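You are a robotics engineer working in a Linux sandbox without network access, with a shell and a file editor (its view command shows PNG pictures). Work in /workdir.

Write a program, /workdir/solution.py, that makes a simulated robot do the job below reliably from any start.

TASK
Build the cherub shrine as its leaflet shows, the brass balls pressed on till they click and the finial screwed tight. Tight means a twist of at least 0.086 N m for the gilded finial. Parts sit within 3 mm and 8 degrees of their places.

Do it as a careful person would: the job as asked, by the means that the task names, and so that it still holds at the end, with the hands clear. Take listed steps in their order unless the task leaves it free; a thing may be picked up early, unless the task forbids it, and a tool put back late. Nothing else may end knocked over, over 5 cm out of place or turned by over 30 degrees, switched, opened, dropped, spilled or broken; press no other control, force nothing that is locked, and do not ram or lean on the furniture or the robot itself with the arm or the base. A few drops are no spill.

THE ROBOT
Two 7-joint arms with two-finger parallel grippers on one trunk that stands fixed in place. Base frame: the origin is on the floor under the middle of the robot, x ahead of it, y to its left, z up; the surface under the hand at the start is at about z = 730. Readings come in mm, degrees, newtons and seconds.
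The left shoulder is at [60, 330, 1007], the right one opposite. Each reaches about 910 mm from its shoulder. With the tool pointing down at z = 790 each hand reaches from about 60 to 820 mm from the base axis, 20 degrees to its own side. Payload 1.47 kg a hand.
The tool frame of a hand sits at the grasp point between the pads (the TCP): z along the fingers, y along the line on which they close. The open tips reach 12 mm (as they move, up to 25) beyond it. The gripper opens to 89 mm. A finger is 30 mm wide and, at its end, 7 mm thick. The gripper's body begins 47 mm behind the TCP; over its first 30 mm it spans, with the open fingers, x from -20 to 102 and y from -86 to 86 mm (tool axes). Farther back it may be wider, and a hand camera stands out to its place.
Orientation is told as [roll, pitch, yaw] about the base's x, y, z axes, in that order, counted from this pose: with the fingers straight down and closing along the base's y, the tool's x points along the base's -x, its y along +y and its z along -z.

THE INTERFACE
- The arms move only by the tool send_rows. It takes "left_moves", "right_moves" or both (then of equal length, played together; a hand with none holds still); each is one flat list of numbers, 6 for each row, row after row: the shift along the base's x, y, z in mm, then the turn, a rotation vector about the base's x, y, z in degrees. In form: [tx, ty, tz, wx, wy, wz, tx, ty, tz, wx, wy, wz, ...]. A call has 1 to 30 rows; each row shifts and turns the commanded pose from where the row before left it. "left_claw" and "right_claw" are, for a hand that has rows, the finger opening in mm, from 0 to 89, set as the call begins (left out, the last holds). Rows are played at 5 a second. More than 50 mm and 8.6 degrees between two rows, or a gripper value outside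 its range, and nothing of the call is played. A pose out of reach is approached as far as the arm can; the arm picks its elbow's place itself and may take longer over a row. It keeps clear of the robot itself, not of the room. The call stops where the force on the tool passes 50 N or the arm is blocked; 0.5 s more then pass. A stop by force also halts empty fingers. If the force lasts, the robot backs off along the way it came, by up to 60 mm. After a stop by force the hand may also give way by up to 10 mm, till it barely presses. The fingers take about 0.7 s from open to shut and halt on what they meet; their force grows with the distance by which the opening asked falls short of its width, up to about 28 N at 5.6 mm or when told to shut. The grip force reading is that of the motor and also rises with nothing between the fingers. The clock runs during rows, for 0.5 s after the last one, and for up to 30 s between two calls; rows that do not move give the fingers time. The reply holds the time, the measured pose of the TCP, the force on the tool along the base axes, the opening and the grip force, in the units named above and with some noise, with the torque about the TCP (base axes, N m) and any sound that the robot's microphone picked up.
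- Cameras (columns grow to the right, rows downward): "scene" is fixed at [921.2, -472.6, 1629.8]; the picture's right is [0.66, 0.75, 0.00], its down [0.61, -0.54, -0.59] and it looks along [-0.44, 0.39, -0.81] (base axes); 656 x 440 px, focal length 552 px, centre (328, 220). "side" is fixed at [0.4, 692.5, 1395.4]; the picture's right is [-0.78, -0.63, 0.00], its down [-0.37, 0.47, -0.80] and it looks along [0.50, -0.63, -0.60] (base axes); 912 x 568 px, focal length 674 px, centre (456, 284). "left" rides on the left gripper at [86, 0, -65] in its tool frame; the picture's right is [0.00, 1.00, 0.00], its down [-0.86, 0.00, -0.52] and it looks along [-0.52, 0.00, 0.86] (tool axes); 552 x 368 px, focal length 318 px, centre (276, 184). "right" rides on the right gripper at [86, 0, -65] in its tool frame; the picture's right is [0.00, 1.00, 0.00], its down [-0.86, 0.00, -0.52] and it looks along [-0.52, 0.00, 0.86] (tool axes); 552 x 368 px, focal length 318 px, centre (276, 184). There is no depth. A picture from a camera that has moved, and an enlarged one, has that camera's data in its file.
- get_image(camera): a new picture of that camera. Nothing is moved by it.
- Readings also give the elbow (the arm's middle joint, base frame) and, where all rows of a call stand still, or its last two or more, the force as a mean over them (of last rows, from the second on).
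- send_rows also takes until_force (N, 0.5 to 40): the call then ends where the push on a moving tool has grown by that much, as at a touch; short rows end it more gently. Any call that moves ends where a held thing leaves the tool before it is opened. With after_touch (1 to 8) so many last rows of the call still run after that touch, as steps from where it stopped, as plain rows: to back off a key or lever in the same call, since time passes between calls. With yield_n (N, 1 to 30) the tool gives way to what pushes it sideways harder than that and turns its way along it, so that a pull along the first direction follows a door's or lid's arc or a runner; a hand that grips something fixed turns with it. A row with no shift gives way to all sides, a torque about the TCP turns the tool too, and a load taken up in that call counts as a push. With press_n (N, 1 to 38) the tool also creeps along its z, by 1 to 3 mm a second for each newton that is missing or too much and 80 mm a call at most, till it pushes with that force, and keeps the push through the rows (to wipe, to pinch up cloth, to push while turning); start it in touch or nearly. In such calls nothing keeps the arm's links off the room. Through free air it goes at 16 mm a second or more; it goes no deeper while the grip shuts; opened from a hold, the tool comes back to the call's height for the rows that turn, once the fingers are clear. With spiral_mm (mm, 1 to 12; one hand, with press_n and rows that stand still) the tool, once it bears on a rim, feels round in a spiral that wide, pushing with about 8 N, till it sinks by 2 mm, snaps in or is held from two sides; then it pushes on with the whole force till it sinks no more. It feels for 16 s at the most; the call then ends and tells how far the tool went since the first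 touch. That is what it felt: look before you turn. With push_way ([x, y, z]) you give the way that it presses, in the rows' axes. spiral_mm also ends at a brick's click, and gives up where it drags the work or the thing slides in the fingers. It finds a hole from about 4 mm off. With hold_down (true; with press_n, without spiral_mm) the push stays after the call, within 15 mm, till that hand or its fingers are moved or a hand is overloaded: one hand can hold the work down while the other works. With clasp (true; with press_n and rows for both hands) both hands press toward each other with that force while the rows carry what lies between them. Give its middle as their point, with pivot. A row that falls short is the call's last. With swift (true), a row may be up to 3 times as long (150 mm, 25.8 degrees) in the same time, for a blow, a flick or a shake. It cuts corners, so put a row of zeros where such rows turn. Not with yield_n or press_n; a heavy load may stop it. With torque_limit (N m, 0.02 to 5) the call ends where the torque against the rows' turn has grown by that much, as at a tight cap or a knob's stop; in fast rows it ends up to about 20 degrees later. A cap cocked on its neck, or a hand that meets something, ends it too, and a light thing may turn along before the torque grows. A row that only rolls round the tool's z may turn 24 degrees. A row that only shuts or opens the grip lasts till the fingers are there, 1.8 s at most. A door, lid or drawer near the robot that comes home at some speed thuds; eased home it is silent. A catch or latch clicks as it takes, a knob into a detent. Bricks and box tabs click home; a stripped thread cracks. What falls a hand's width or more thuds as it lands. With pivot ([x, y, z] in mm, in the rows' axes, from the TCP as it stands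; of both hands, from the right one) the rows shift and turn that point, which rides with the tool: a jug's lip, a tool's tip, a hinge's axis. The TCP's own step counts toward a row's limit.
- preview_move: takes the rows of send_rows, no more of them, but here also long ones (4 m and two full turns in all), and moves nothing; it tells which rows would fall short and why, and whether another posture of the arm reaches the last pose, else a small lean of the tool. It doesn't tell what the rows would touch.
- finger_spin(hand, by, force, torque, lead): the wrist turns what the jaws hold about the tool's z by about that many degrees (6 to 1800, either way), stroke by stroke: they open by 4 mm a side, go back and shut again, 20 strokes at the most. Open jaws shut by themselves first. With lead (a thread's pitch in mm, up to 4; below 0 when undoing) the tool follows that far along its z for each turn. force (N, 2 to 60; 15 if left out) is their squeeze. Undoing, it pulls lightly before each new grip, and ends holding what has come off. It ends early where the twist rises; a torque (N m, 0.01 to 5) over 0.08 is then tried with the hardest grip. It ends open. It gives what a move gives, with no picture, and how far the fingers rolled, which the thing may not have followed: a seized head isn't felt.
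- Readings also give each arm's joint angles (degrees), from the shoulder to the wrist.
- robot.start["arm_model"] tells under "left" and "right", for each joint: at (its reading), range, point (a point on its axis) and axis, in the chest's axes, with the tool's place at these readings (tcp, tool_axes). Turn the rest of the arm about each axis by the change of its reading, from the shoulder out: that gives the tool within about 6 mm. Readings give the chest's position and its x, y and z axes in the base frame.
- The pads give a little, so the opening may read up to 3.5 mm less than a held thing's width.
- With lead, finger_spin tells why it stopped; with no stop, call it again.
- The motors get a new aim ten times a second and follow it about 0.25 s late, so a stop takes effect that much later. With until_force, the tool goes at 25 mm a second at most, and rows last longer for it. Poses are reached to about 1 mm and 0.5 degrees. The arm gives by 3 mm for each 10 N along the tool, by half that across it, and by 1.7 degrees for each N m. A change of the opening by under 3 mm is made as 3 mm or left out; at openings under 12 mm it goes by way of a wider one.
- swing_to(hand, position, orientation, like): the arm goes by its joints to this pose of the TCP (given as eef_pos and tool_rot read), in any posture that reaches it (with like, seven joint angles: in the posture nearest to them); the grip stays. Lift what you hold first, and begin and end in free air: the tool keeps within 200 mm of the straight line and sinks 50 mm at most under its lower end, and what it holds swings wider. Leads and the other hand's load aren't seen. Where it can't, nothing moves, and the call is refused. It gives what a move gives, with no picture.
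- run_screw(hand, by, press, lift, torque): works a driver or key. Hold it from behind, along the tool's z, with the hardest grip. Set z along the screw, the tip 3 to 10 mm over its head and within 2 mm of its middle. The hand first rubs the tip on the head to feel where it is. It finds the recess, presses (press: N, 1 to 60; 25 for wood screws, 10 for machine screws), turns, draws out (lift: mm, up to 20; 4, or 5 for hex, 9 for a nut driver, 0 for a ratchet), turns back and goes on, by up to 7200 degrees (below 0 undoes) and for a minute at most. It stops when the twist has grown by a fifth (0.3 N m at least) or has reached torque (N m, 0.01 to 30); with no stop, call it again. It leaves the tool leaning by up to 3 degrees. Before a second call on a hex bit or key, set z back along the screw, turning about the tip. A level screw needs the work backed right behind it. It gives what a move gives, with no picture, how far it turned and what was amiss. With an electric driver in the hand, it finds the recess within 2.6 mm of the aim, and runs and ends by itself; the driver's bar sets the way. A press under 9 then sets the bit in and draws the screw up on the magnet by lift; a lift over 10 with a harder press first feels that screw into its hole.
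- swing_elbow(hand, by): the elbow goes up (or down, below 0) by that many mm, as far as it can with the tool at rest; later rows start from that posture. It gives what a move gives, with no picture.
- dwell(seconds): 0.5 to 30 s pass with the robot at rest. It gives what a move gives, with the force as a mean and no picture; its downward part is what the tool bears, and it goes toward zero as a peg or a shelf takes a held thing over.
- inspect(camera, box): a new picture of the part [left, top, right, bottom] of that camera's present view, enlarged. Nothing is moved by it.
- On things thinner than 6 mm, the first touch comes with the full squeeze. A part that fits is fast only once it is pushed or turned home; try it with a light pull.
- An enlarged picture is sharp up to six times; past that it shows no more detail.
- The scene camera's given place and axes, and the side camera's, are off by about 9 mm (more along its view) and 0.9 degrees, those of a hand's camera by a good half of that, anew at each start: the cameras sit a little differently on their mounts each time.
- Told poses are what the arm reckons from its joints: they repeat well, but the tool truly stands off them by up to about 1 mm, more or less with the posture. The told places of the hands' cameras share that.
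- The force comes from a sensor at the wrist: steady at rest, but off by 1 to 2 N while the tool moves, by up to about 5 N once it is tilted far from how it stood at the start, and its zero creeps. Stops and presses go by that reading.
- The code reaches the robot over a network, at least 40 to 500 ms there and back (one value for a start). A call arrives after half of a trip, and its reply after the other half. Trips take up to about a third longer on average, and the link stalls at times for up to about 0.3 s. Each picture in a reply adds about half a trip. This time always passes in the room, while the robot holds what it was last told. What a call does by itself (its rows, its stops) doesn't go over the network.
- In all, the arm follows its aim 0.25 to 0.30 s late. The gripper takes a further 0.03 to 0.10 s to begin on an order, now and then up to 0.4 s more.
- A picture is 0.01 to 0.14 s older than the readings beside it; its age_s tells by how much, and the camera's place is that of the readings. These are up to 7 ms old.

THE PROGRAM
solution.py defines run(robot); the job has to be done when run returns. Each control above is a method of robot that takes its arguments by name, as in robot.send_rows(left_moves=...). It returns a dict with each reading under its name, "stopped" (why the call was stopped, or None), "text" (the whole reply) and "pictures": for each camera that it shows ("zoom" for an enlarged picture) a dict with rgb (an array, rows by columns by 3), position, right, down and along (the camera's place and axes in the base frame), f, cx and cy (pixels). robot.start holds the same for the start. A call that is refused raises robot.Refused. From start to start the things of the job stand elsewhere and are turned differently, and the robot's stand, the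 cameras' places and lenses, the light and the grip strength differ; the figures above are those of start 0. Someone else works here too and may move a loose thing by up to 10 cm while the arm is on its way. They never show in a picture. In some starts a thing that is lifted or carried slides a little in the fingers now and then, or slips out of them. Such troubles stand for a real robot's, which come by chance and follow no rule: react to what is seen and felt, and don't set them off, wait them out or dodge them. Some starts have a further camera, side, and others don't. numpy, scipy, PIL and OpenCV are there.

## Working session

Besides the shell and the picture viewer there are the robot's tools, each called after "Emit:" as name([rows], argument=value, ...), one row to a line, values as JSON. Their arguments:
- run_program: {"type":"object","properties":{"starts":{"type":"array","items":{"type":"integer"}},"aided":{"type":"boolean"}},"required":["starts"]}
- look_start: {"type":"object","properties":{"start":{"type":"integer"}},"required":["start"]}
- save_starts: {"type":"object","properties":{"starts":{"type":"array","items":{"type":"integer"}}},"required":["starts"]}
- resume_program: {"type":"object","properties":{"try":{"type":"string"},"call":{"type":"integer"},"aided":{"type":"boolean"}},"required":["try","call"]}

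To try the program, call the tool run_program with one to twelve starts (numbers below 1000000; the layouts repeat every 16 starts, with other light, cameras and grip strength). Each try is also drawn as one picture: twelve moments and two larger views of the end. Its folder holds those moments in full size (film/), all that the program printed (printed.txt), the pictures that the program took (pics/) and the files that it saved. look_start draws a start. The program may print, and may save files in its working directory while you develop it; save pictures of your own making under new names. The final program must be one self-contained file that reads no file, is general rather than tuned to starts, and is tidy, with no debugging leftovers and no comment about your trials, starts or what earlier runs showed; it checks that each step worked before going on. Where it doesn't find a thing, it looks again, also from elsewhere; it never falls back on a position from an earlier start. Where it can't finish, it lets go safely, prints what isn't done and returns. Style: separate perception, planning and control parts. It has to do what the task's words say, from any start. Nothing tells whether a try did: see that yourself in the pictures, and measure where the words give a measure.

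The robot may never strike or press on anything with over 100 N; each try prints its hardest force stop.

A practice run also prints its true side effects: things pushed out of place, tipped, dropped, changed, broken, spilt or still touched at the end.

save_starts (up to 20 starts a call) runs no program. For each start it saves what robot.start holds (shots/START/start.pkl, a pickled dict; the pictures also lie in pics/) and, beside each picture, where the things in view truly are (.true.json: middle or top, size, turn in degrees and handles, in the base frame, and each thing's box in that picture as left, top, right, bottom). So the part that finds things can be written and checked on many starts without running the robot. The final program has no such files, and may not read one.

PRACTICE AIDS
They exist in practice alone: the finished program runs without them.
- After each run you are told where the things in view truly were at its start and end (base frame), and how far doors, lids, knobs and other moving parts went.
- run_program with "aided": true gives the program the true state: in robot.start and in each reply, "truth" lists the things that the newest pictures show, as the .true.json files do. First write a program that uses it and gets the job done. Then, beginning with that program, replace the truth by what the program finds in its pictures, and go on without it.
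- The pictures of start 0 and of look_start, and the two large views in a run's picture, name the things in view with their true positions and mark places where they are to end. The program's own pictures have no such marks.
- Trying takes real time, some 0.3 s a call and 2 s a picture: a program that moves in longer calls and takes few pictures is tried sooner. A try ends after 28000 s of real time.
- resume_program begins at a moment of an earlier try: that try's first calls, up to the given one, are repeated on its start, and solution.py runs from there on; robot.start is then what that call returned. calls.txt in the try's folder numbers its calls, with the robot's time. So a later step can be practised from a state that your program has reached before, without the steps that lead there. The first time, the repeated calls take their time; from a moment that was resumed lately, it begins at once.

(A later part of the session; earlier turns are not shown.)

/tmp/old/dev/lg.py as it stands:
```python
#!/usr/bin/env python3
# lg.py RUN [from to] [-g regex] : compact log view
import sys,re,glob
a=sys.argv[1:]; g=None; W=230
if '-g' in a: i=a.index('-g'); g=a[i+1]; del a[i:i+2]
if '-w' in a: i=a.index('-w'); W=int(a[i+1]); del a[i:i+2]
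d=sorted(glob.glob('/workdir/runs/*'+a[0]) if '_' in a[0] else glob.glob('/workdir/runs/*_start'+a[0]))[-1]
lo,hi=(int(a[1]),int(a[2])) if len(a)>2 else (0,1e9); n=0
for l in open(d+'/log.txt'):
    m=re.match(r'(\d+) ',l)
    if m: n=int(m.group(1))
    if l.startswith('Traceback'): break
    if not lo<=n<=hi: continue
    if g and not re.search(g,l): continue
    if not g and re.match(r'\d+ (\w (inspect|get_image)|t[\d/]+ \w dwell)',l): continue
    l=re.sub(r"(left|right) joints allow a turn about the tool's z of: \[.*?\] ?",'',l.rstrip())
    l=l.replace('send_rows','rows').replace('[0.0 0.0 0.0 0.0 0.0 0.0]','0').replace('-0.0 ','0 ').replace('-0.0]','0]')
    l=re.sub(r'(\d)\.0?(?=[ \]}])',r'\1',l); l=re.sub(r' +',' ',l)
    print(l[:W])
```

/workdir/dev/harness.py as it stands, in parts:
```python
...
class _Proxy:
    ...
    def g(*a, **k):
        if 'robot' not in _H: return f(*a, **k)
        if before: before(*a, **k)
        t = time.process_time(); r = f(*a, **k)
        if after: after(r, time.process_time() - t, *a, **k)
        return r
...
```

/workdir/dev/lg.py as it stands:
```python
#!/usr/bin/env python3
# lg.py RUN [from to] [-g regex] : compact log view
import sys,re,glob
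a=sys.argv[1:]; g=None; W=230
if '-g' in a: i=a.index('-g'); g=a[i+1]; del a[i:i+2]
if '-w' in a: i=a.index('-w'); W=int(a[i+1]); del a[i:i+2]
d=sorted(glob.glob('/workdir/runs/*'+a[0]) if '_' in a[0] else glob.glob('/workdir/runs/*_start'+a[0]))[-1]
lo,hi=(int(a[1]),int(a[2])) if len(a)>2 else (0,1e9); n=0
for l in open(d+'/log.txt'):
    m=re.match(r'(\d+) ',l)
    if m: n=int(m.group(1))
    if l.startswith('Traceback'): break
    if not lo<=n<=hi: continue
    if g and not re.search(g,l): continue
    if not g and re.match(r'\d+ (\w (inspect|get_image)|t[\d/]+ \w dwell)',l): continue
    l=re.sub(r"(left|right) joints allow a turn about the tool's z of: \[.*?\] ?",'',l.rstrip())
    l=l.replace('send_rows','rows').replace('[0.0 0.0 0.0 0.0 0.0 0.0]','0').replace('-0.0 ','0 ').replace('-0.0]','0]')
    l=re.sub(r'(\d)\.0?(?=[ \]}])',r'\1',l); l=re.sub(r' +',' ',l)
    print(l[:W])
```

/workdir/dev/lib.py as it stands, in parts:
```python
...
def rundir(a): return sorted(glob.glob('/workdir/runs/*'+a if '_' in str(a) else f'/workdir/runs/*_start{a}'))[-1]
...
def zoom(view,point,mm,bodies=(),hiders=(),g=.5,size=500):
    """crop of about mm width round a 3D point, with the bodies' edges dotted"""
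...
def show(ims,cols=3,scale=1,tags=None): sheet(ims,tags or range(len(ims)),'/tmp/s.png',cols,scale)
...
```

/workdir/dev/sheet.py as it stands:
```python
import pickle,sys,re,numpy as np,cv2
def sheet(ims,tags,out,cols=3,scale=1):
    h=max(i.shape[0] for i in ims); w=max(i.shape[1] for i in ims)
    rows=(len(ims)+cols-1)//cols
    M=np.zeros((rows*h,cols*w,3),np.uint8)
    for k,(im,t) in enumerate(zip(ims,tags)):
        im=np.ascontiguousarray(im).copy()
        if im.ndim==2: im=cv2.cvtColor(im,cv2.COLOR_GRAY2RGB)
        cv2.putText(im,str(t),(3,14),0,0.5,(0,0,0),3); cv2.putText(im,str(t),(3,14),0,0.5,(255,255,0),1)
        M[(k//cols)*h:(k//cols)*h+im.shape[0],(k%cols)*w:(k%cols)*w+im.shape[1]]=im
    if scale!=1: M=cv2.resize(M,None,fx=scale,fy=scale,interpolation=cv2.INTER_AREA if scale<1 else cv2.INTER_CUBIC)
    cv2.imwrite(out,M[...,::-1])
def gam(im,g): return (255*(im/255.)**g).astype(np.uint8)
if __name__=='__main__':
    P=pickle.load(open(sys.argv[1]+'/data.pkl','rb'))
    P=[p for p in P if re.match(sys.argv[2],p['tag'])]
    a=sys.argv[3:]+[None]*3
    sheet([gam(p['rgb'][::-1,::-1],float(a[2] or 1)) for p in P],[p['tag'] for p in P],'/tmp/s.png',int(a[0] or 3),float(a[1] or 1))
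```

```bash
cd /workdir; cat src/35_find.py
```

```text
# ---------------------------------------------------------------------------
# Perception: finding things by their colour and outline
# ---------------------------------------------------------------------------

TABLE_HUE = np.array([-0.245, -0.2])
COLOURS = ("table", "board", "brass", "red", "white", "dark", "gilded", "print")


def hues_of(view):
    """How red, how yellow and how bright each pixel is, as logarithms."""
    red, green, blue = cv2.split(np.log(cv2.GaussianBlur(view.rgb.astype(np.float32), (0, 0), 1) + 8))
    return red - green, (red + green) / 2 - blue, np.maximum(red, green)


def colour_cast(view):
    """The board's hue in a picture that shows much of it and of the table."""
    bins = np.linspace(-0.6, 0.8, 141)
    counts = ndimage.gaussian_filter(np.histogram2d(*map(np.ravel, hues_of(view)[:2]), bins)[0], 1.5)
    paired = counts * ndimage.shift(counts, -100 * TABLE_HUE, order=1)
    return bins[list(np.unravel_index(paired.argmax(), paired.shape))] + 0.005


@lru_cache(maxsize=64)
def colours_of(view):
    """For each pixel, one bit for each of the COLOURS that it has."""
    red, yellow, bright = hues_of(view)
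    red, yellow = red - view.cast[0], yellow - view.cast[1]
    green, tan = red < -0.18, np.hypot(red, yellow) < 0.05
    ground = (bright + 0.2 * green)[green | tan]
    bright = bright - (np.percentile(ground[::9], 70) if len(ground) > 5000 else np.percentile(bright, 97))
    table, board = green & (bright > -1), tan & (bright > -0.7)
    cog = (red > 0.12) & (red > 0.55 * yellow)
    brass = (yellow > 0.15 - 0.2 * np.minimum(bright, 0)) & ~cog
    white = (yellow < -0.045) & (bright > -0.25) & ~green
    dark = ((bright < -0.65) | (yellow < -0.17) & (bright < -0.25)) & ~(table | brass | cog)
    glare = (bright > 0.15) & ~(white | green)
    masks = (table, board, brass, cog | glare & ~brass, white, dark, dark | brass | glare, ~(table | board))
    return sum(mask.astype(np.uint8) << bit for bit, mask in enumerate(masks))


class Carving:
    """For the points of a grid over the table: in what share of the views each has a colour.

    Views in which a known body covers the point are left out.
    """

    def __init__(self, views, bodies, low, high, cell):
        self.views, self.low, self.cell = views, np.array(low, float), cell
        self.size = tuple(int(cells) + 1 for cells in (high - self.low) / cell)
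        self.grid = self.low + cell * np.dstack(np.meshgrid(*map(np.arange, self.size)))
        self._images = [cv2.merge([colours_of(view), self.cover(view, bodies)]) for view in views]
        self._layers = {}

    @staticmethod
    def cover(view, bodies):
        """For each pixel, up to which height over the table a known body hides things."""
        cover = np.zeros(view.rgb.shape[:2], np.uint8)
        hulls = [transform(body.pose, hull) for body in (*bodies, *view.hiders) for hull in body.shape.hulls]
        for hull in sorted(hulls, key=lambda hull: hull[:, 2].max()):
            outline = cv2.convexHull(np.clip(view.project(hull), -9000, 9000).astype(np.int32))
            height = float(np.clip(hull[:, 2].max() - TABLE_HEIGHT, 0, 255))
            cv2.fillConvexPoly(cover, outline, height)
            cv2.polylines(cover, [outline], True, height, 4)
        return cover

    def layer(self, colour, z):
        height = round((z - TABLE_HEIGHT) / (1.5 * self.cell)) * 1.5 * self.cell
        if (colour, height) not in self._layers:
            hits, seen = np.zeros((2, *self.size[::-1]), np.uint8)
            plane = np.array([(self.cell, 0, self.low[0]), (0, self.cell, self.low[1]),
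                              (0, 0, TABLE_HEIGHT + height), (0, 0, 1)])
            for view, image in zip(self.views, self._images):
                lens = np.c_[view.focal * np.eye(3, 2), (*view.centre, 1)]
                colours, cover = cv2.split(cv2.warpPerspective(
                    image, lens @ inverse(view.pose)[:3] @ plane, self.size,
                    flags=cv2.INTER_NEAREST | cv2.WARP_INVERSE_MAP, borderValue=(0, 255)))
                free = cover <= int(np.clip(height - 2, 0, 254))
                seen += free
                hits += free & (colours >> COLOURS.index(colour))
            self._layers[colour, height] = (hits / (seen + np.float32(0.2))).astype(np.float16)
        return self._layers[colour, height]

    def share(self, colour, places, offsets):
        """For each place, the mean share of a colour at offsets from it (their z is absolute)."""
        cells = np.rint((places + offsets[:, None, :2] - self.low) / self.cell).astype(int)
        cells = np.clip(cells, 0, np.subtract(self.size, 1)) @ (1, self.size[0])
        return np.mean([self.layer(colour, z).take(row) for z, row in zip(offsets[:, 2], cells)], axis=0)


def resting(kind, rest):
    """The pose of a part that rests on the plane z = 0, its middle over the origin."""
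    body = Body(kind.shape, turn(*rest))
    return shift(*-body.middle[:2], -body.corners[:, 2].min()) @ body.pose


@lru_cache(maxsize=None)
def template(kind, rest):
    """Points on top of a resting part, near its outline, and points in the air just beside it."""
    body = Body(kind.shape, resting(kind, rest))
    high = body.bounds[1]
    step = 0.7 * (high[0] * high[1]) ** 0.25
    places = np.dstack(np.meshgrid(*[np.arange(-count, count + 1) * step for count in high[:2] // step + 3]))
    points = np.c_[places.reshape(-1, 2), np.full(places.size // 2, high[2])]
    falling = np.arange(len(points))
    while len(falling):
        room = body.distance(points[falling])
        points[falling, 2] -= np.maximum(room, 0) + 0.5
        falling = falling[(room > 0) & (points[falling, 2] > 0)]
    tops = points[:, 2].reshape(places.shape[:2])
    away, nearest = ndimage.distance_transform_edt(tops <= 0, return_indices=True)
    within = ndimage.distance_transform_edt(tops > 0)
    points = np.dstack([places, tops[tuple(nearest)]])
    return [np.random.default_rng(0).permutation(points[(depth > 0) & (depth < most)])[:70]
            for depth, most in ((within, 3), (away, 2))]


def distance_to(bodies, points):
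    return np.min([body.distance(points, 30) for body in bodies], axis=0, initial=np.inf)


def proposals(carving, kind, levels, allowed, yaws, least=0.28):
    """Poses at which a part would account for the colours seen, with scores up to 1.

    `allowed` tells for points on a level whether the part could rest there.
    """
    found = []
    for rest, level in itertools.product(kind.rests, levels):
        on, beside = template(kind, rest)
        patch = int(np.ptp(on[:, :2], axis=0).mean() * 0.7 / carving.cell) | 1
        shares = carving.layer(kind.colour, level + np.median(on[:, 2])).astype(np.float32)
        places = carving.grid[cv2.blur(shares, (patch, patch)) > 0.3]
        places = places[allowed(np.c_[places, np.full(len(places), level)])]
        if not len(places):
            continue
        for yaw in [0] if kind.round and rest in (STANDING, UPENDED) else yaws:
            pose = shift(z=level) @ turn(z=yaw)
            scores = (carving.share(kind.colour, places, transform(pose, on))
                      - 0.8 * carving.share(kind.colour, places, transform(pose, beside)))
            while scores.max() > least:
                place = places[scores.argmax()]
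                found.append((scores.max(), Thing(kind.shape, shift(*place) @ pose @ resting(kind, rest), kind)))
                scores[length(places - place) < kind.shape.radius] = 0
    return found


@dataclass(eq=False)
class Thing(Body):
    """A body of a known kind, and how well the pictures bore it out."""

    kind: Kind
    support: float = 1.0

    def at(self, pose):
        return replace(self, pose=pose)

    @property
    def foot(self):
        """The corners of its underside."""
        return self.corners[self.shape.corners[:, 2] < 0.1]

    @property
    def marks(self):
        """Its corners, and points along its edges."""
        return np.r_[self.corners, self.middle + samples_of(self.shape)[1] @ self.pose[:3, :3].T]

    @property
    def upright(self):
        return self.pose[2, 2] > 0.9

    def angle_to(self, pose):
        """By how much it is turned from a pose, as far as that can be told."""
        if not self.kind.round:
            return length(turn_between(self.pose, pose))
        angle = angle_between(self.pose[:3, 2], pose[:3, 2])
        return min(angle, 180 - angle) if self.kind.reversible else angle

    def reversed(self):
        """The same thing the other way round, in which it is most easily mistaken."""
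        axis = self.pose[:3, 0] if self.kind.round and abs(self.pose[2, 2]) > 0.9 else UP
        middle = self.middle - 2.7 * self.pose[:3, 2] * (self.kind is CANDLE)  # The wick doesn't count.
        return self.at(turned(self.pose, 180 * axis, middle))

    def keep_front(self, earlier):
        """The medallion's faces look alike, so it is taken to have turned as little as may be."""
        if self.kind is earlier.kind is MEDALLION:
            self.pose = min(self.pose, self.pose @ turn(z=180), key=earlier.angle_to)

    def look_alikes(self):
        """The same thing in all the poses that are hard to tell from each other."""
        if self.kind is not BALL:
            return [self, self.reversed()]
        turns = [(0, 0), *itertools.product(range(0, 360, 30), range(60, 180, 30)), (0, 180)]
        return [self.at(shift(*self.middle) @ turn(z=yaw) @ turn(x=tilt) @ shift(*-self.shape.middle))
                for yaw, tilt in turns]

    def overlaps(self, other):
        """Whether both are small parts and take up much the same room."""
        small = self.kind in SMALL and isinstance(other, Thing) and other.kind in SMALL
        return small and other.distance(self.middle[None])[0] < 4 or small and length(self.middle - other.middle) < 12

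    def is_like(self, other):
        swing = np.radians(self.angle_to(other.pose)) * self.shape.radius
        return self.kind is other.kind and max(swing, length(self.middle - other.middle)) < 10


def best_views(body, views, hiders, count):
    """The views that show most of a body, from different places."""
    points = body.corners[::len(body.shape.corners) // 40 + 1]
    points = body.middle + 0.8 * (points - body.middle)
    shares = [view.visible(points, hiders).mean() for view in views]
    ranked = sorted(zip(shares, views), key=lambda pair: -pair[0] ** 2 / pair[1].pixel_size(body.middle))
    return [view for share, view in ranked if share > 0.1][:count]


def recognise(guesses, views, hiders, reach):
    """Fits each guess and gives the one that the edges bear out best, with its fit."""
    def fitted(thing, reach, views):
        swivel = np.degrees(reach / thing.shape.radius)
        lean = 0 if abs(thing.pose[2, 2]) > 0.999 else swivel / 2
        result = fit(thing, views, [reach, reach, 0.3, lean, lean, swivel], reach, hiders, count=160)
        return replace(thing, pose=result.pose, support=result.support), result

    guesses = [*guesses, *[guess.at(guess.pose @ turn(z=TOOTH / 2)) for guess in guesses if guess.kind is COG]]
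    rough = sorted((fitted(guess, reach, views[:3]) for guess in guesses), key=lambda pair: -pair[1].evidence)
    return max((fitted(thing, 0.7 * reach, views) for thing, _ in rough[:3]), key=lambda pair: pair[1].evidence)


def find(proposed, views, bodies, reach, most=np.inf, rejected=None):
    """Tries proposals against the pictures' edges, the likeliest first, and gives the things found.

    What the edges don't bear out is added to `rejected`.
    """
    proposed = sorted(proposed, key=lambda pair: -pair[0])
    things = []
    while proposed and len(things) < most:
        top, first = proposed[0]
        here = [length((thing.middle - first.middle)[:2]) < 0.7 * first.shape.radius for _, thing in proposed]
        guesses = []
        for score, thing in itertools.compress(proposed, here):
            if score > 0.7 * top and not any(map(thing.is_like, guesses)):
                guesses.append(thing)
        proposed = [pair for pair, near in zip(proposed, here) if not near]
        hiders = [*bodies, *things]
        shown = best_views(first, views, hiders, 3 if first.shape.radius < 60 else 6)
        thing, result = recognise(guesses, shown, hiders, reach)
        if thing.kind in LARGE:
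            thing, result = recognise(thing.look_alikes(), shown, hiders, 1.5 * reach)
        if any(map(thing.overlaps, hiders)):
            continue
        if result.support > max(0.25, 0.78 - top) and result.extent > 4 * thing.shape.radius:
            things.append(thing)
            room = thing.distance(np.reshape([other.middle for _, other in proposed], (-1, 3)))
            proposed = list(itertools.compress(proposed, room > 7))
        elif rejected is not None:
            rejected.append(first)
    return things
```

```bash
cd /workdir/dev; python3 lg.py 048_start91 -g 'panel|CK' -w 260 | grep -n -i 'panel' | head -40; echo; python3 lg.py 048_start92 505 640 -g 'finial|finger_spin|>>|CK' -w 330
```

```text
3:STOCK 20.9s {} plinth [474, 100, 777] up1 s0.77; cherub panel [577, -200, 807] up1 s0.71; medallion [489, -190, 763] up1 s0.63; wing [490, -71, 774] up1 s0.64; wing [560, -72, 774] up1 s0.77; deck [429, 325, 757] up1 s0.72; timer case [598, 467, 816] up1 s0.65
37:CK 358 do cherub panel
38:MOVE right cherub panel [577, -200, 807] up1 s0.71 -> [466 100 865] cost 0 w 3 lean 0 0.0
39: FIT 0363_119_pick_panel sup 0.58 ext 227 moved [ 0.95 -0.16 -0.1 0 -0 0.03]
40:CK 367 seat cherub panel
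41: FIT 0373_120_<genexpr>_panel sup 0.49 ext 517 moved [ 0.14 0 -2.29 -0 0.23 -0 ]
42: FIT 0373_121_<genexpr>_panel sup 0.50 ext 517 moved [ 0.14 0 -2.28 -0 0.24 -0 ]
43: FIT 0373_122_<genexpr>_panel sup 0.50 ext 517 moved [ 0.13 0 -2.28 -0 0.25 -0 ]
44: FIT 0373_123_<genexpr>_panel sup 0.49 ext 517 moved [ 0.13 0 -10.27 -0 0.24 -0 ]
45: FIT 0373_124_<genexpr>_panel sup 0.49 ext 517 moved [ 0.13 0 -18.27 -0 0.25 -0 ]
46: FIT 0378_127_fit_held_panel sup 0.46 ext 361 moved [ 0 1.33 0.08 -1.1 0 -0 ]
47: FIT 0378_128_fit_held_panel sup 0.34 ext 270 moved [ 0 -1.36 -0.16 1.65 -0 0 ]
48: FIT 0378_129_fit_held_panel sup 0.34 ext 270 moved [ 0 -1.36 -0.16 1.64 -0 0 ]
49: FIT 0378_130_fit_held_panel sup 0.46 ext 361 moved [ 0 -0.01 0 -0.05 0 -0 ]
50: FIT 0383_133_fit_held_panel sup 0.18 ext 347 moved [ 0 0.04 0.01 -0.26 0 -0 ]
51:CK 383 insert cherub panel
52:>> peck cherub panel IN [ 0.25 -0.3 0.89 0.15 0.06 0.11]
53: FIT 0390_135_glance_at_panel sup 0.30 ext 340 moved [ 1.36 0.9 0 0 -0 0.31]
54:CK 390 do cherub panel
55:CK 390 check_seat cherub panel
56: FIT 0402_140_<genexpr>_panel sup 0.33 ext 1043 moved [-0.75 0.55 0.8 -0.06 -0.75 0.9 ]
57: FIT 0402_141_<genexpr>_panel sup 0.48 ext 857 moved [-1.71 0.6 -0.73 -0.35 -2.23 -0.47]
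58: FIT 0402_142_<genexpr>_panel sup 0.48 ext 899 moved [-1.76 0.6 -4.66 -0.16 -2.18 -0.42]
59: FIT 0402_143_<genexpr>_panel sup 0.43 ext 1000 moved [-1.04 0.43 -8.91 -0.97 -2.66 -1.56]

CK 513 fallen
>> fallen r20 cog [603, 266, 748] up1 s0.66
CK 513 do cog
CK 521 seat cog
CK 530 insert cog
>> peck cog IN [-0.25 0.76 -1.44 -0.18 0.07 0.2 ]
CK 536 do finial
MOVE left finial [470, 205, 755] up0 s0.47 -> [378 -86 755] cost 63.1 w 25.6 lean 0 0.0
 FIT 0541_179_pick_finial sup 0.45 ext 178 moved [ 4.01 -0.04 0.16 2.44 0.82 0.34]
 FIT 0550_180_fit_held_finial sup 0.37 ext 119 moved [-2.02 0.03 -0.06 -0.01 -0.83 -0.07]
 FIT 0550_181_fit_held_finial sup 0.38 ext 121 moved [-2.1 0.08 -0.08 -0.01 -1.07 -0.03]
 FIT 0550_182_fit_held_finial sup 0.35 ext 122 moved [ 0 -0.01 -1.14 0 -0.19 -0.08]
 FIT 0550_183_fit_held_finial sup 0.46 ext 120 moved [-3.7 0.08 2.61 0 -0.74 -0.07]
CK 554 do finial
MOVE left finial [378, -86, 755] up0 s0.47 -> [378 -86 759] cost 38 w 25.6 lean 23 46.0
 FIT 0557_184_pick_finial sup 0.46 ext 150 moved [ 3.55 -1.53 0.41 -2.85 -0.97 -0.19]
 FIT 0565_185_fit_held_finial sup 0.48 ext 137 moved [-0.19 0.02 -0.03 -0.03 -1.06 -0.06]
 FIT 0565_186_fit_held_finial sup 0.47 ext 135 moved [-0.16 0.01 -0.03 -0.05 -1.27 -0.12]
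 FIT 0565_187_fit_held_finial sup 0.49 ext 137 moved [ 0.08 0.04 -0.3 -0.03 -1.09 -0.08]
 FIT 0565_188_fit_held_finial sup 0.52 ext 138 moved [ 0.84 -0.03 -0.78 -0.02 -0.22 -0.03]
CK 569 do finial
MOVE left finial [378, -86, 759] up1 s0.47 -> [450 116 950] cost 0 w 25.6 lean 0 0.0
 FIT 0572_189_pick_finial sup 0.53 ext 157 moved [ 1.2 -0.57 0.91 0 0 -1.43]
CK 576 seat finial
 FIT 0581_192_fit_held_finial sup 0.46 ext 120 moved [-0.38 -0.07 -0.02 -0.07 -3.86 -0 ]
 FIT 0581_193_fit_held_finial sup 0.47 ext 118 moved [-0.38 -0.02 -0.02 -0.13 -5.21 -0.01]
 FIT 0581_194_fit_held_finial sup 0.51 ext 118 moved [ 1.04 -0.05 -1.54 -0.29 -6.36 -0.02]
 FIT 0581_195_fit_held_finial sup 0.45 ext 119 moved [ 0.22 0.03 -0.24 -0.13 -1.4 -0.01]
 FIT 0585_198_fit_held_finial sup 0.37 ext 95 moved [ 0.06 0.05 0.04 -0.16 -0.16 -0.01]
CK 585 insert finial
>> peck finial IN [-0.15 0.56 -6.84 -0.11 -0.11 0 ]
CK 587 screw_on
588 t948/1252 l finger_spin {by: 1440 torque: 0.1 lead: 1} -> [454.9 116.2 968.3] [-0.9 4 5.4] F[0 0.6 0.5] g38.8 fingers rolled: 910 strokes: 6
589 t988/1335 l finger_spin {by: 1440 torque: 0.1 lead: 1} -> [455.1 116.8 978.3] [1.1 -4.1 -174.7] F[0.6 0.2 0.7] g10.8 T[-0.1 0.02 0] fingers rolled: 360 strokes: 3 stopped: the grip shut on nothing
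590 t1029/1446 l finger_spin {by: 1440 torque: 0.1 lead: 1} -> [454.4 118.7 992] [1.2 -4.3 -175.4] F[0 0.9 1.2] g0 T[-0.14 0.05 0] fingers rolled: 540 strokes: 4 stopped: the grip shut on nothing
591 t1031/1453 l finger_spin {by: 1440 torque: 0.1 lead: 1} -> [454.5 118.7 992.1] [1.2 -4.3 -175.4] F[-0.1 0.9 0.7] g0 T[-0.15 0.04 0.01] fingers rolled: 0 strokes: 0 stopped: the jaws are shut, and hold nothing
592 t1033/1461 l finger_spin {by: 1440 torque: 0.1 lead: 1} -> [454.5 118.7 992.1] [1.2 -4.3 -175.4] F[0 0.9 0.7] g0 T[-0.15 0.04 0] fingers rolled: 0 strokes: 0 stopped: the jaws are shut, and hold nothing
593 t1035/1468 l finger_spin {by: 1440 torque: 0.1 lead: 1} -> [454.5 118.7 992.1] [1.2 -4.3 -175.4] F[0 0.8 0.8] g0 T[-0.14 0.05 0] fingers rolled: 0 strokes: 0 stopped: the jaws are shut, and hold nothing
594 t1038/1475 l finger_spin {by: 1440 torque: 0.1 lead: 1} -> [454.5 118.7 992.1] [1.2 -4.3 -175.4] F[0.1 0.9 0.7] g0 T[-0.16 0.04 0] fingers rolled: 0 strokes: 0 stopped: the jaws are shut, and hold nothing
CK 596 do finial
CK 596 check_seat finial
 FIT 0608_204_<genexpr>_finial sup 0.53 ext 444 moved [ 0.08 -0.19 1.21 0.68 -0.25 0.08]
 FIT 0608_205_<genexpr>_finial sup 0.54 ext 441 moved [ 0.08 -0.2 1.31 0.75 -0.18 0.12]
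 FIT 0608_206_<genexpr>_finial sup 0.53 ext 440 moved [ 0.07 -0.22 -4.2 0.84 -0.42 0.3 ]
 FIT 0608_207_<genexpr>_finial sup 0.53 ext 439 moved [ 0.08 -0.25 -9.55 0.93 -0.36 0.15]
CK 608 do cup
CK 616 seat cup
CK 623 insert cup
>> peck cup IN [ 0.1 -0.04 -0.4 0.1 0.05 -0.03]
CK 631 do cup
```

```bash
cd /workdir/dev; python3 pk.py case 048_start{86..97}; cat pk.py
```

```text
048_start86
369 371 rim [0.57 0.76 8.51] [-0.15 -0.16 -0.23] F [-0.11  0.2   0.4 ] T [-0.02 -0.07 -0.  ]
369 378 IN  [-0.08  0.54 -0.39] [ 0.25 -0.16 -0.23] F [-0.81  0.16  1.6 ] T 
048_start87
302 310 rim [0.2  0.3  8.79] [-0.17  0.05 -0.16] F [ 0.  -0.2  0.1] T [ 0.06 -0.06 -0.02]
302 313 rim [0.1  0.1  8.59] [-0.17  0.05 -0.16] F [-0.2 -0.2  0.2] T [ 0.08 -0.09 -0.02]
302 323 rim [-0.8   0.7   8.79] [-0.17  0.05 -0.16] F [ 0.2 -0.2  0.3] T [ 0.07 -0.04 -0.03]
302 327 IN  [-0.1  -0.79 -0.42] [ 0.23 -0.04 -0.16] F [ 0.2 -0.1  1.1] T 
048_start88
357 366 rim [ -1.54 -12.94  11.25] [-8.11 -0.04  0.1 ] F [-0.1 -0.1  0.3] T [ 0.02 -0.01 -0.02]
357 370 rim [ -1.44 -12.95  11.18] [-8.21 -0.04  0.1 ] F [-0.3 -0.2  0.5] T [ 0.04 -0.02 -0.02]
357 380 rim [ -1.84 -11.95  10.93] [-8.01  0.26  0.13] F [-0.2 -0.3  0.6] T [ 0.07 -0.05 -0.02]
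357 389 rim [ -1.6  -14.35  10.69] [-8.21  0.23  0.62] F [-0.6 -0.1  0.1] T [-0.03 -0.1  -0.02]
357 399 rim [ -0.58 -12.55  11.35] [-8.41 -0.07  0.6 ] F [-0.3 -0.1  0.6] T [ 0.03 -0.05 -0.02]
357 407 rim [ -1.22 -10.94   8.31] [-7.61  0.48 -0.16] F [-7.2  -0.87  8.9 ] T [ 0.14  0.25 -0.05]
420 422 rim [ -0.13 -11.82  13.06] [-5.81 -0.14  0.22] F [-0.5 -0.1  1.2] T [-0.04 -0.01 -0.02]
420 425 rim [ -0.06 -11.84  12.66] [-6.21  0.36  0.14] F [-0.5  0.4  0.8] T [-0.05 -0.04 -0.02]
420 429 rim [ -0.43 -11.33  11.56] [-5.81  0.16  0.24] F [-0.4  0.1  1.2] T [-0.07 -0.01 -0.02]
420 436 rim [  0.76 -12.43  11.39] [-5.91  0.16  0.24] F [-0.5  0.   0.9] T [-0.07 -0.01 -0.02]
420 439 rim [-0.32 -9.43 11.09] [-5.91  0.16  0.24] F [-0.7 -0.1  0.9] T [-0.06 -0.04 -0.02]
420 443 rim [  1.93 -11.94   7.94] [-5.71 -0.09 -0.88] F [0.21 2.3  6.9 ] T [-0.03 -0.14  0.06]
456 463 IN  [-0.16  0.21  0.3 ] [-0.01  0.16  0.19] F [-0.1  0.2  0.8] T [-0.05 -0.1  -0.01]
048_start89
332 341 rim [12.09 -0.78 10.91] [-1.57 -6.43  0.2 ] F [0.4 0.3 0.3] T [-0.01  0.09 -0.  ]
332 348 rim [11.79 -0.38 10.81] [-1.57 -6.43  0.2 ] F [0.7 0.7 0.3] T [-0.08  0.15  0.01]
332 356 rim [11.49 -0.09 10.89] [-1.67 -6.34  0.2 ] F [0.7 0.4 0.2] T [-0.05  0.16 -0.  ]
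332 360 rim [11.2  -2.41 10.34] [-2.18 -5.94  0.24] F [0.6 0.4 0.7] T [-0.09  0.13  0.  ]
332 364 rim [12.49  0.12 10.82] [-1.67 -6.44  0.2 ] F [0.7 0.5 0.4] T [-0.03  0.13 -0.  ]
332 369 rim [10.96  0.93  4.82] [-1.29 -6.53 -0.22] F [ 1.9  -0.19  7.5 ] T [ 0.01  0.02 -0.04]
382 386 IN  [ 0.34 -0.29 -0.22] [-0.04 -0.22  0.22] F [0.8 0.7 0.4] T [-0.1   0.18  0.01]
048_start90
332 336 rim [-1.08 -3.12  9.05] [-2.03  0.35 -0.16] F [-0.  -0.1  0.4] T [ 0.03  0.08 -0.  ]
332 340 rim [-0.3  -2.72  9.24] [-1.93  0.16 -0.47] F [-0.3   0.01  0.5 ] T [0.07 0.06 0.  ]
332 344 rim [-0.79 -2.51  9.35] [-2.03  0.06 -0.47] F [-0.3  -0.19  0.1 ] T [ 0.05 -0.    0.  ]
332 349 rim [-0.14 -4.93  9.36] [-2.13  0.06 -0.47] F [-0.4  -0.19  0.3 ] T [-0.   -0.03  0.  ]
332 352 rim [-0.54 -1.92  9.25] [-2.03  0.15  0.03] F [-0.2 -0.1  0.3] T [0.04 0.02 0.  ]
332 357 rim [ 4.02 -9.02  8.63] [-1.73  0.14  0.34] F [1.   0.08 5.3 ] T [-0.04 -0.03  0.01]
370 379 IN  [ 0.21 -0.4   0.06] [-0.23  0.15  0.05] F [-0.61 -0.29  0.6 ] T [ 0.07 -0.02  0.  ]
048_start91
353 355 IN  [0.18 0.37 0.14] [ 0.04 -0.24 -0.01] F [-0.3  0.5  1.2] T 
048_start92
343 351 rim [-0.5   0.04  9.75] [-0.01  0.13 -0.1 ] F [0.3  0.03 0.6 ] T [-0.04  0.03  0.01]
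343 354 rim [1.01 0.07 9.85] [-0.01  0.13 -0.1 ] F [0.07 0.41 0.2 ] T [-0.07  0.05  0.01]
343 358 rim [0.04 0.73 9.95] [-0.11 -0.17 -0.1 ] F [-0.01  0.1   0.3 ] T [-0.07  0.02 -0.01]
343 364 rim [ 1.   -1.4   9.46] [-0.21 -0.17 -0.09] F [0.27 0.32 0.1 ] T [-0.1  -0.02  0.01]
343 368 rim [ 0.93  1.57 10.25] [0.29 0.13 0.4 ] F [0.08 0.21 0.3 ] T [-0.03 -0.03  0.01]
343 373 IN  [ 2.05 -0.03  0.75] [ 0.09 -0.37  0.2 ] F [-0.42  0.27  0.6 ] T [-0.05  0.05  0.04]
048_start93
340 349 IN  [ 0.85 -0.69  0.02] [-0.19 -0.1   0.09] F [-0.6  -0.08  1.7 ] T 
048_start94
315 324 rim [ 1.56 -0.09  6.76] [-0.14 -0.57 -0.26] F [ 0.1  -0.02 -0.  ] T [-0.02 -0.05 -0.01]
315 333 rim [ 0.41 -0.47  8.65] [-0.04 -0.07  0.14] F [0.06 0.29 0.5 ] T [-0.07  0.08 -0.01]
315 339 IN  [0.05 0.43 0.15] [ 0.06 -0.07  0.14] F [0.02 0.1  1.9 ] T 
048_start95
339 343 rim [-0.9  -0.05  8.69] [-0.1  -0.01 -0.19] F [ 0.  -0.4  0.2] T [0.03 0.   0.02]
339 347 rim [0.1  0.05 8.59] [-0.1  -0.01 -0.19] F [-0.2  0.1  0.2] T [0.01 0.03 0.01]
339 353 rim [-0.6   0.95  8.49] [-0.1  -0.01 -0.19] F [0.4 0.  0.7] T [-0.02  0.1   0.01]
339 363 rim [ 0.41 -0.74  8.69] [ 0.   -0.11  0.01] F [-0.3 -0.1  0.3] T [-0.05 -0.05  0.01]
339 369 rim [0.2  1.36 8.49] [-0.1  -0.01  0.01] F [-0.3 -0.2  0.6] T [ 0.03 -0.06  0.01]
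339 373 IN  [-0.1  -0.04 -0.31] [-0.1  -0.01  0.01] F [-0.3 -0.1  1. ] T 
048_start96
494 503 rim [ 2.49  4.72 27.71] [ 2.26 -0.51 -0.01] F [ 0.31  0.05 -0.3 ] T [-0.06 -0.08  0.01]
494 513 rim [ 1.82  5.45 29.62] [ 2.36 -0.42 -0.31] F [ 0.4   0.09 -0.2 ] T [0.02 0.1  0.01]
494 516 rim [ 2.04  5.23 29.72] [ 2.36 -0.42 -0.31] F [ 0.   -0.22 -0.1 ] T [ 0.07  0.05 -0.  ]
494 526 rim [ 2.9   4.33 27.52] [ 2.36 -0.62 -0.3 ] F [ 0.13  0.18 -0.7 ] T [-0.01 -0.09  0.01]
494 530 rim [ 2.71  5.9  29.82] [ 2.36 -0.42 -0.31] F [ 0.14 -0.27 -0.1 ] T [ 0.05  0.03 -0.  ]
494 539 rim [ 5.04  5.61 23.97] [ 2.76 -0.91  0.11] F [-1.17  1.42  5.4 ] T [ 0.23 -0.15  0.11]
552 557 rim [-5.75  4.75 27.65] [ 3.08  4.68 -0.34] F [ 0.31  0.05 -0.1 ] T [-0.06 -0.09  0.01]
650 659 rim [ 1.19 -0.92  7.63] [-0.24 -0.51 -0.33] F [-0.    0.22 -0.1 ] T [-0.05 -0.06  0.  ]
650 666 IN  [ 0.17 -0.48 -0.57] [-0.14 -0.01 -0.13] F [-0.13 -0.18  0.7 ] T 
048_start97
296 298 rim [0.31 0.29 8.48] [0.04 0.09 0.39] F [ 0.2  0.1 -0.3] T [0.   0.04 0.  ]
296 301 rim [0.31 0.59 8.48] [ 0.04  0.09 -0.11] F [ 0.1  0.3 -0.6] T [-0.05  0.05  0.  ]
296 307 rim [-0.18  1.1   8.68] [ 0.15 -0.1   0.19] F [ 0.1 -0.1 -0.2] T [0.01 0.08 0.  ]
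296 311 IN  [-0.69 -0.21 -0.42] [ 0.04  0.09 -0.11] F [0.2 0.1 0. ] T [-0.01  0.07  0.  ]
# pk.py RUN kindregex : pecks' foot places (seat frame of the last round), tool poses from the log
from lib import *
import re
def pecks(run,pat):
    out=[];tool=None;ck=None
    for l in open(rundir(run)+'/log.txt'):
        m=re.search(r'-> \[(.*?)\] \[(.*?)\] F\[(.*?)\]',l)
        if m:
            p,r,F=[np.array(x.split(),float) for x in m.groups()]; tool=shift(*p)@turn(z=r[2])@turn(y=r[1])@turn(x=r[0])@DOWN
            t=re.search(r'T\[(.*?)\]',l); T=np.array(t.group(1).split(),float) if t else None; n=l.split()[0]
        m=re.match(r'CK (\d+) insert',l)
        if m: ck=int(m.group(1))
        if l.startswith('>> peck') and re.search(pat,l): out.append((ck,n,tool,F,T,' IN ' in l))
    return out
if __name__=='__main__':
  for run in sys.argv[2:]:
    P=pecks(run,sys.argv[1]); print(run)
    for i,(ck,n,tool,F,T,ok) in enumerate(P):
        last=next((q[0] for q in P[i:] if q[5]),ck)
        b,h,st,near=ldf(run,'%04d_insert'%last,'ck')
        M=inverse(b.scene.seat(st).pose)@tool@h.held.pose
        R=b.scene.seat(st).pose[:3,:3]
        print(ck,n,'IN ' if ok else 'rim',vec(M)[:3],vec(M)[3:] if not st.kind.round else '','F',F@R,'T',T@R if T is not None else '')
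```

```bash
cd /workdir/dev; python3 lg.py 048_start92 576 596 -w 250; python3 lg.py 048_start93 -g 'finger_spin|peck finial' -w 250; grep -h finger_spin ../runs/04[78]_start*/log.txt | sed -e 's/.*-> //' -e 's/left joints.*//; s/right joints.*//' | cut -c1-200 | awk 'NR<=60'
```

```text
576 t875/1101 l rows {moves: 7x[0 0 44 0 0 0]} -> [379.3 -86.2 814.2] [-0.1 -0.1 104.9] F[-0.1 0.4 0.6] g26.0
CK 576 seat finial
577 t877/1103 l swing_to -> [383 53.7 1002.5] [-0.2 -0.1 60.1] F[0 0.2 0.4] g26.0
578 t879/1105 l swing_to -> [450.5 116.2 1000.4] [0.1 -0.3 15.1] F[-0.1 0.4 0.5] g26.0
 FIT 0580_190_<genexpr>_plinth sup 0.62 ext 431 moved [ 0.1 0.45 0 0 -0 0.42]
 FIT 0580_191_<genexpr>_plinth sup 0.60 ext 437 moved [ 0.08 0.62 0 0 -0 0.53]
 FIT 0581_192_fit_held_finial sup 0.46 ext 120 moved [-0.38 -0.07 -0.02 -0.07 -3.86 -0 ]
 FIT 0581_193_fit_held_finial sup 0.47 ext 118 moved [-0.38 -0.02 -0.02 -0.13 -5.21 -0.01]
 FIT 0581_194_fit_held_finial sup 0.51 ext 118 moved [ 1.04 -0.05 -1.54 -0.29 -6.36 -0.02]
 FIT 0581_195_fit_held_finial sup 0.45 ext 119 moved [ 0.22 0.03 -0.24 -0.13 -1.4 -0.01]
 FIT 0582_196_<genexpr>_case sup 0.65 ext 811 moved [ 0.62 -0.14 -0 -0 -0 -0.02]
 FIT 0582_197_<genexpr>_case sup 0.65 ext 812 moved [ 0.64 -0.14 -0 -0 -0 -0.02]
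583 t882/1109 l rows {moves: 3x[0.3 0.5 -20.4 -0.9 3.6 -0.1]} -> [450.9 117.1 980] [0.2 3.6 15.1] F[0.1 0.3 0.5] g26.0
 FIT 0585_198_fit_held_finial sup 0.37 ext 95 moved [ 0.06 0.05 0.04 -0.16 -0.16 -0.01]
 FIT 0585_199_<genexpr>_case sup 0.65 ext 933 moved [-0.12 -0.16 -0 -0 -0 0.03]
CK 585 insert finial
586 t885/1112 l rows {moves: 2x[-0.2 -0.6 -6.1 -0.6 0.4 -0.1]} -> [450.6 116 973.4] [-0.1 4.2 15] F[0.2 0.3 0.2] g26.0
587 t887/1120 l rows {until_force: 7 moves: 13x[0 0 -14.7 0 0 0]} -> [450.8 115.9 967] [-0.1 4.1 15] F[-0.4 1 1] g26 T[-0.07 0.05 -0.01] stopped in row 10 (left hand): TOUCH
>> peck finial IN [-0.15 0.56 -6.84 -0.11 -0.11 0 ]
CK 587 screw_on
588 t948/1252 l finger_spin {by: 1440 torque: 0.1 lead: 1} -> [454.9 116.2 968.3] [-0.9 4 5.4] F[0 0.6 0.5] g38.8 fingers rolled: 910 strokes: 6
589 t988/1335 l finger_spin {by: 1440 torque: 0.1 lead: 1} -> [455.1 116.8 978.3] [1.1 -4.1 -174.7] F[0.6 0.2 0.7] g10.8 T[-0.1 0.02 0] fingers rolled: 360 strokes: 3 stopped: the grip shut on nothing
590 t1029/1446 l finger_spin {by: 1440 torque: 0.1 lead: 1} -> [454.4 118.7 992] [1.2 -4.3 -175.4] F[0 0.9 1.2] g0 T[-0.14 0.05 0] fingers rolled: 540 strokes: 4 stopped: the grip shut on nothing
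591 t1031/1453 l finger_spin {by: 1440 torque: 0.1 lead: 1} -> [454.5 118.7 992.1] [1.2 -4.3 -175.4] F[-0.1 0.9 0.7] g0 T[-0.15 0.04 0.01] fingers rolled: 0 strokes: 0 stopped: the jaws are shut, and hold nothing
592 t1033/1461 l finger_spin {by: 1440 torque: 0.1 lead: 1} -> [454.5 118.7 992.1] [1.2 -4.3 -175.4] F[0 0.9 0.7] g0 T[-0.15 0.04 0] fingers rolled: 0 strokes: 0 stopped: the jaws are shut, and hold nothing
593 t1035/1468 l finger_spin {by: 1440 torque: 0.1 lead: 1} -> [454.5 118.7 992.1] [1.2 -4.3 -175.4] F[0 0.8 0.8] g0 T[-0.14 0.05 0] fingers rolled: 0 strokes: 0 stopped: the jaws are shut, and hold nothing
594 t1038/1475 l finger_spin {by: 1440 torque: 0.1 lead: 1} -> [454.5 118.7 992.1] [1.2 -4.3 -175.4] F[0.1 0.9 0.7] g0 T[-0.16 0.04 0] fingers rolled: 0 strokes: 0 stopped: the jaws are shut, and hold nothing
595 t1039/1482 l rows {moves: 2x0 claw: 36.6} -> [454.5 118.7 992.1] [1.2 -4.3 -175.4] F[0.1 0.7 0.6] g36.9
596 t1041/1483 l rows {moves: 6x[5.1 1.9 69.8 0 0 0]} -> [459.6 120.9 1061.8] [1.2 -4.2 -175.4] F[0.3 0.5 0.6] g36.9
CK 596 do finial
CK 596 check_seat finial
>> peck finial IN [ 0.16 -0.44 -6.03 -0.13 0.18 -0.09]
537 t977/1284 r finger_spin {by: 1440 torque: 0.1 lead: 1} -> [536.9 54.8 965.8] [1.7 0.6 49.4] F[-0.2 0 -0.4] g38.8 fingers rolled: 1210 strokes: 7
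538 t1038/1436 r finger_spin {by: 1440 torque: 0.1 lead: 1} -> [539.4 55 964.8] [1 0.3 59.5] F[0.1 -0.3 -0.3] g38.8 fingers rolled: 890 strokes: 6
539 t1060/1488 r finger_spin {by: 1440 torque: 0.1 lead: 1} -> [538.7 55.6 964.3] [-1.3 -0.3 -119.4] F[-0.2 0.1 -0.3] g38.4 T[-0.02 -0.02 -0.01] fingers rolled: 41 strokes: 2 stopped: the twist at the wrist rose to the torque asked for
[506.1 2.9 965.7] [-0.3 2.3 -10.5] F[-0.5 0.9 0.6] g38.9  fingers rolled: 910.0 strokes: 6
[505.1 2.7 965.2] [-0.6 2.3 -20.7] F[-0.3 0.7 0.3] g38.9  fingers rolled: 910.0 strokes: 6
[505.4 2.4 964.8] [2.2 1.4 50.5] F[-0.6 0.4 0.3] g38.9 T[-0.05 -0.11 0.0] fingers rolled: 311.0 strokes: 4 stopped: the twist at the wrist rose to the torque asked for
[504.2 99.4 964.9] [-1.9 2.7 5.2] F[1.0 -0.2 -0.2] g38.9  fingers rolled: 940.0 strokes: 6
[504.7 101.1 966.7] [-1.5 3.0 5.1] F[1.0 -0.4 -0.3] g38.9  fingers rolled: 900.0 strokes: 6
[504.3 101.4 966.5] [3.2 2.1 94.0] F[1.2 -0.3 -0.3] g38.9 T[0.05 0.18 -0.02] fingers rolled: 320.0 strokes: 4 stopped: the twist at the wrist rose to the torque asked for
[448.8 113.6 964.1] [0.4 -0.3 -5.2] F[0.3 -0.6 0.3] g38.8  fingers rolled: 1130.0 strokes: 7
[449.3 113.4 962.3] [-0.2 -0.6 -4.6] F[0.0 -0.7 -0.1] g38.8  fingers rolled: 900.0 strokes: 6
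[450.0 113.5 961.9] [-0.2 0.0 94.8] F[0.2 -0.9 0.1] g38.8 T[0.15 0.04 0.03] fingers rolled: 132.0 strokes: 3 stopped: the twist at the wrist rose to the torque asked for
[538.8 55.7 964.8] [1.0 1.0 49.8] F[0.1 -0.2 0.6] g38.8  fingers rolled: 1210.0 strokes: 7
[540.2 56.5 965.7] [1.0 0.6 59.7] F[0.3 -0.3 0.5] g38.8  fingers rolled: 890.0 strokes: 6
[539.2 56.1 965.1] [-1.2 -0.5 -120.8] F[0.4 -0.1 0.4] g38.5 T[0.01 0.05 -0.02] fingers rolled: 40.0 strokes: 2 stopped: the twist at the wrist rose to the torque asked for
[392.5 45.4 964.6] [-0.6 2.3 -10.8] F[0.7 -0.1 0.0] g38.9  fingers rolled: 910.0 strokes: 6
[392.1 45.2 965.8] [-0.6 2.5 -10.9] F[0.7 0.0 0.0] g38.3  fingers rolled: 900.0 strokes: 6
[391.8 45.3 966.0] [2.1 2.0 48.0] F[0.2 -0.2 0.4] g38.9 T[0.02 0.01 -0.01] fingers rolled: 310.0 strokes: 4 stopped: the twist at the wrist rose to the torque asked for
[487.4 -89.1 965.5] [0.0 1.0 -20.0] F[0.4 -0.1 0.3] g38.9  fingers rolled: 920.0 strokes: 6
[485.8 -90.3 964.6] [0.4 1.1 -30.7] F[0.4 0.0 0.3] g38.9  fingers rolled: 910.0 strokes: 6
[486.1 -90.6 963.6] [1.2 -0.5 47.5] F[0.4 -0.1 0.1] g39.2 T[0.04 0.05 -0.01] fingers rolled: 319.0 strokes: 4 stopped: the twist at the wrist rose to the torque asked for
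[544.9 -24.9 965.9] [0.5 2.4 -10.1] F[-0.8 -0.2 0.3] g38.7  fingers rolled: 910.0 strokes: 6
[544.9 -27.2 965.3] [1.2 2.4 -20.4] F[-0.5 0.1 0.1] g38.7  fingers rolled: 910.0 strokes: 6
[545.1 -26.3 966.9] [3.1 0.1 59.8] F[-0.8 -0.2 0.3] g38.7 T[0.04 -0.14 0.0] fingers rolled: 319.0 strokes: 4 stopped: the twist at the wrist rose to the torque asked for
[552.2 50.5 965.9] [-0.9 1.6 54.0] F[-0.6 1.2 0.4] g38.8  fingers rolled: 950.0 strokes: 6
[552.1 50.4 966.2] [-0.2 1.4 53.8] F[-0.7 1.3 0.4] g38.8  fingers rolled: 900.0 strokes: 6
[551.7 50.4 967.3] [1.7 0.4 151.8] F[-0.6 1.3 0.5] g38.8 T[-0.18 -0.1 0.0] fingers rolled: 310.0 strokes: 4 stopped: the twist at the wrist rose to the torque asked for
[502.9 -100.9 962.9] [-0.6 1.9 -20.3] F[0.0 0.2 0.3] g39.6  fingers rolled: 920.0 strokes: 6
[502.8 -101.9 960.7] [-0.6 1.5 -30.1] F[-0.1 -0.1 0.2] g38.4  fingers rolled: 910.0 strokes: 6
[502.7 -102.8 960.3] [2.3 0.6 59.4] F[0.3 0.0 -0.2] g38.7 T[0.0 0.05 -0.02] fingers rolled: 320.0 strokes: 4 stopped: the twist at the wrist rose to the torque asked for
[594.2 48.3 966.0] [-1.0 -0.3 -10.7] F[0.0 0.6 -0.2] g38.3  stops so far: 1, the hardest at 50 N fingers rolled: 1000.0 strokes: 7
[593.2 49.4 966.1] [-1.3 -0.3 -21.3] F[0.0 0.6 -0.2] g38.3  stops so far: 1, the hardest at 50 N fingers rolled: 1090.0 strokes: 7
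[592.0 48.9 965.2] [-0.4 1.3 74.0] F[-0.1 0.9 -0.2] g38.9 T[-0.14 -0.03 -0.03] stops so far: 1, the hardest at 50 N fingers rolled: 64.0 strokes: 3 stopped: the twist at the wrist rose to the torque a
[626.1 -43.9 965.8] [-0.4 1.6 49.3] F[0.1 0.6 0.4] g38.7  fingers rolled: 940.0 strokes: 6
[627.1 -44.9 964.3] [-0.8 1.3 38.9] F[0.0 0.5 0.2] g38.7  fingers rolled: 910.0 strokes: 6
[626.2 -44.9 963.8] [1.5 -0.3 140.9] F[0.2 0.6 0.2] g39.0 T[-0.08 0.04 -0.01] fingers rolled: 309.0 strokes: 4 stopped: the twist at the wrist rose to the torque asked for
[610.4 59.0 963.5] [-1.2 -0.2 -10.5] F[-0.2 0.4 -0.4] g38.8  fingers rolled: 1030.0 strokes: 7
[609.9 60.5 963.9] [-1.2 -0.2 -11.0] F[-0.4 0.5 -0.4] g38.8  fingers rolled: 900.0 strokes: 6
[610.6 60.2 964.4] [1.2 0.3 167.5] F[-0.3 0.6 -0.5] g38.4 T[-0.11 -0.03 0.02] fingers rolled: 217.0 strokes: 4 stopped: the twist at the wrist rose to the torque asked for
[551.3 -54.6 963.4] [-1.3 1.4 -20.2] F[0.1 0.0 -0.2] g38.3  fingers rolled: 950.0 strokes: 6
[550.8 -54.4 961.6] [-0.4 1.0 -30.6] F[0.2 0.3 0.0] g38.9  fingers rolled: 910.0 strokes: 6
[550.6 -54.7 961.5] [1.1 0.4 76.5] F[0.3 0.0 -0.2] g39.1 T[-0.03 0.07 0.0] fingers rolled: 285.0 strokes: 4 stopped: the twist at the wrist rose to the torque asked for
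[500.7 -51.3 965.9] [-0.6 0.9 -20.0] F[-0.4 0.3 0.3] g38.8  fingers rolled: 920.0 strokes: 6
[502.2 -52.3 964.3] [-1.0 0.6 -40.1] F[-0.6 0.4 0.2] g38.8  fingers rolled: 920.0 strokes: 6
[503.0 -51.8 963.7] [0.5 0.4 45.9] F[-0.2 0.3 0.2] g38.8 T[-0.06 -0.03 -0.02] fingers rolled: 299.0 strokes: 4 stopped: the twist at the wrist rose to the torque asked for
[499.1 99.4 962.5] [-2.8 4.2 4.6] F[0.3 0.1 0.8] g38.4  fingers rolled: 940.0 strokes: 6
[499.4 99.5 961.7] [-2.4 4.5 4.6] F[0.4 0.3 0.4] g38.8  fingers rolled: 900.0 strokes: 6
[500.7 99.7 963.2] [5.0 1.7 106.9] F[0.6 0.2 0.6] g39.2 T[-0.02 0.08 -0.01] fingers rolled: 307.0 strokes: 4 stopped: the twist at the wrist rose to the torque asked for
[502.0 96.9 962.1] [-0.6 2.4 4.6] F[0.7 -0.7 0.5] g38.4  fingers rolled: 910.0 strokes: 6
[503.3 96.3 960.4] [-0.8 2.5 -5.5] F[0.8 -0.4 0.4] g38.4  fingers rolled: 910.0 strokes: 6
[503.0 97.4 959.7] [2.1 1.2 67.4] F[0.6 -0.7 0.4] g38.8 T[0.1 0.09 0.01] fingers rolled: 309.0 strokes: 4 stopped: the twist at the wrist rose to the torque asked for
[506.2 2.0 964.3] [-0.4 1.7 -10.0] F[-0.1 0.3 -0.1] g38.9  fingers rolled: 910.0 strokes: 6
[506.1 1.1 963.7] [0.4 1.8 -20.3] F[-0.3 0.4 -0.2] g38.9  fingers rolled: 910.0 strokes: 6
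[506.2 0.7 963.6] [2.2 0.4 52.2] F[-0.2 0.4 -0.1] g39.3 T[-0.06 -0.02 -0.01] fingers rolled: 310.0 strokes: 4 stopped: the twist at the wrist rose to the torque asked for
[503.1 98.4 965.1] [0.7 0.7 4.6] F[0.3 0.3 0.0] g38.8  fingers rolled: 910.0 strokes: 6
[503.3 98.4 964.1] [0.0 0.0 -5.7] F[0.0 0.3 -0.2] g38.8  fingers rolled: 910.0 strokes: 6
[503.5 100.7 963.5] [-0.2 0.3 60.2] F[-0.1 0.1 0.0] g38.4 T[-0.03 -0.03 -0.02] fingers rolled: 311.0 strokes: 4 stopped: the twist at the wrist rose to the torque asked for
[454.9 116.2 968.3] [-0.9 4.0 5.4] F[0.0 0.6 0.5] g38.8  fingers rolled: 910.0 strokes: 6
[455.1 116.8 978.3] [1.1 -4.1 -174.7] F[0.6 0.2 0.7] g10.8 T[-0.1 0.02 0.0] fingers rolled: 360.0 strokes: 3 stopped: the grip shut on nothing
[454.4 118.7 992.0] [1.2 -4.3 -175.4] F[0.0 0.9 1.2] g0.0 T[-0.14 0.05 0.0] fingers rolled: 540.0 strokes: 4 stopped: the grip shut on nothing
[454.5 118.7 992.1] [1.2 -4.3 -175.4] F[-0.1 0.9 0.7] g0.0 T[-0.15 0.04 0.01] fingers rolled: 0.0 strokes: 0 stopped: the jaws are shut, and hold nothing
[454.5 118.7 992.1] [1.2 -4.3 -175.4] F[0.0 0.9 0.7] g0.0 T[-0.15 0.04 0.0] fingers rolled: 0.0 strokes: 0 stopped: the jaws are shut, and hold nothing
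[454.5 118.7 992.1] [1.2 -4.3 -175.4] F[0.0 0.8 0.8] g0.0 T[-0.14 0.05 0.0] fingers rolled: 0.0 strokes: 0 stopped: the jaws are shut, and hold nothing
```

```bash
cd /workdir/dev; cat > /tmp/x.py <<'E'
from lib import *
ims=[];tags=[]
for r in ('048_start91','048_start93','048_start97'):
    fs=sorted(glob.glob(rundir(r)+'/fits/*panel*.pkl'))
    f=[x for x in fs if 'pick' in x][0]; g,views,hid,reach=ld(f); ims.append(zoom(views[0],g[0].middle,200,size=400)); tags.append(r+' pick')
    f=[x for x in fs if 'genexpr' in x][0]; a=ld(f); ims.append(zoom(a[1][0],a[0].middle,200,size=400)); tags.append('face')
    f=[x for x in fs if 'glance' in x][0]; a=ld(f); ims.append(zoom(a[1][0],a[0].middle,200,size=400)); tags.append('glance')
show(ims,3,1,tags)
E
python3 - < /tmp/x.py
```

```text
(no output)
```

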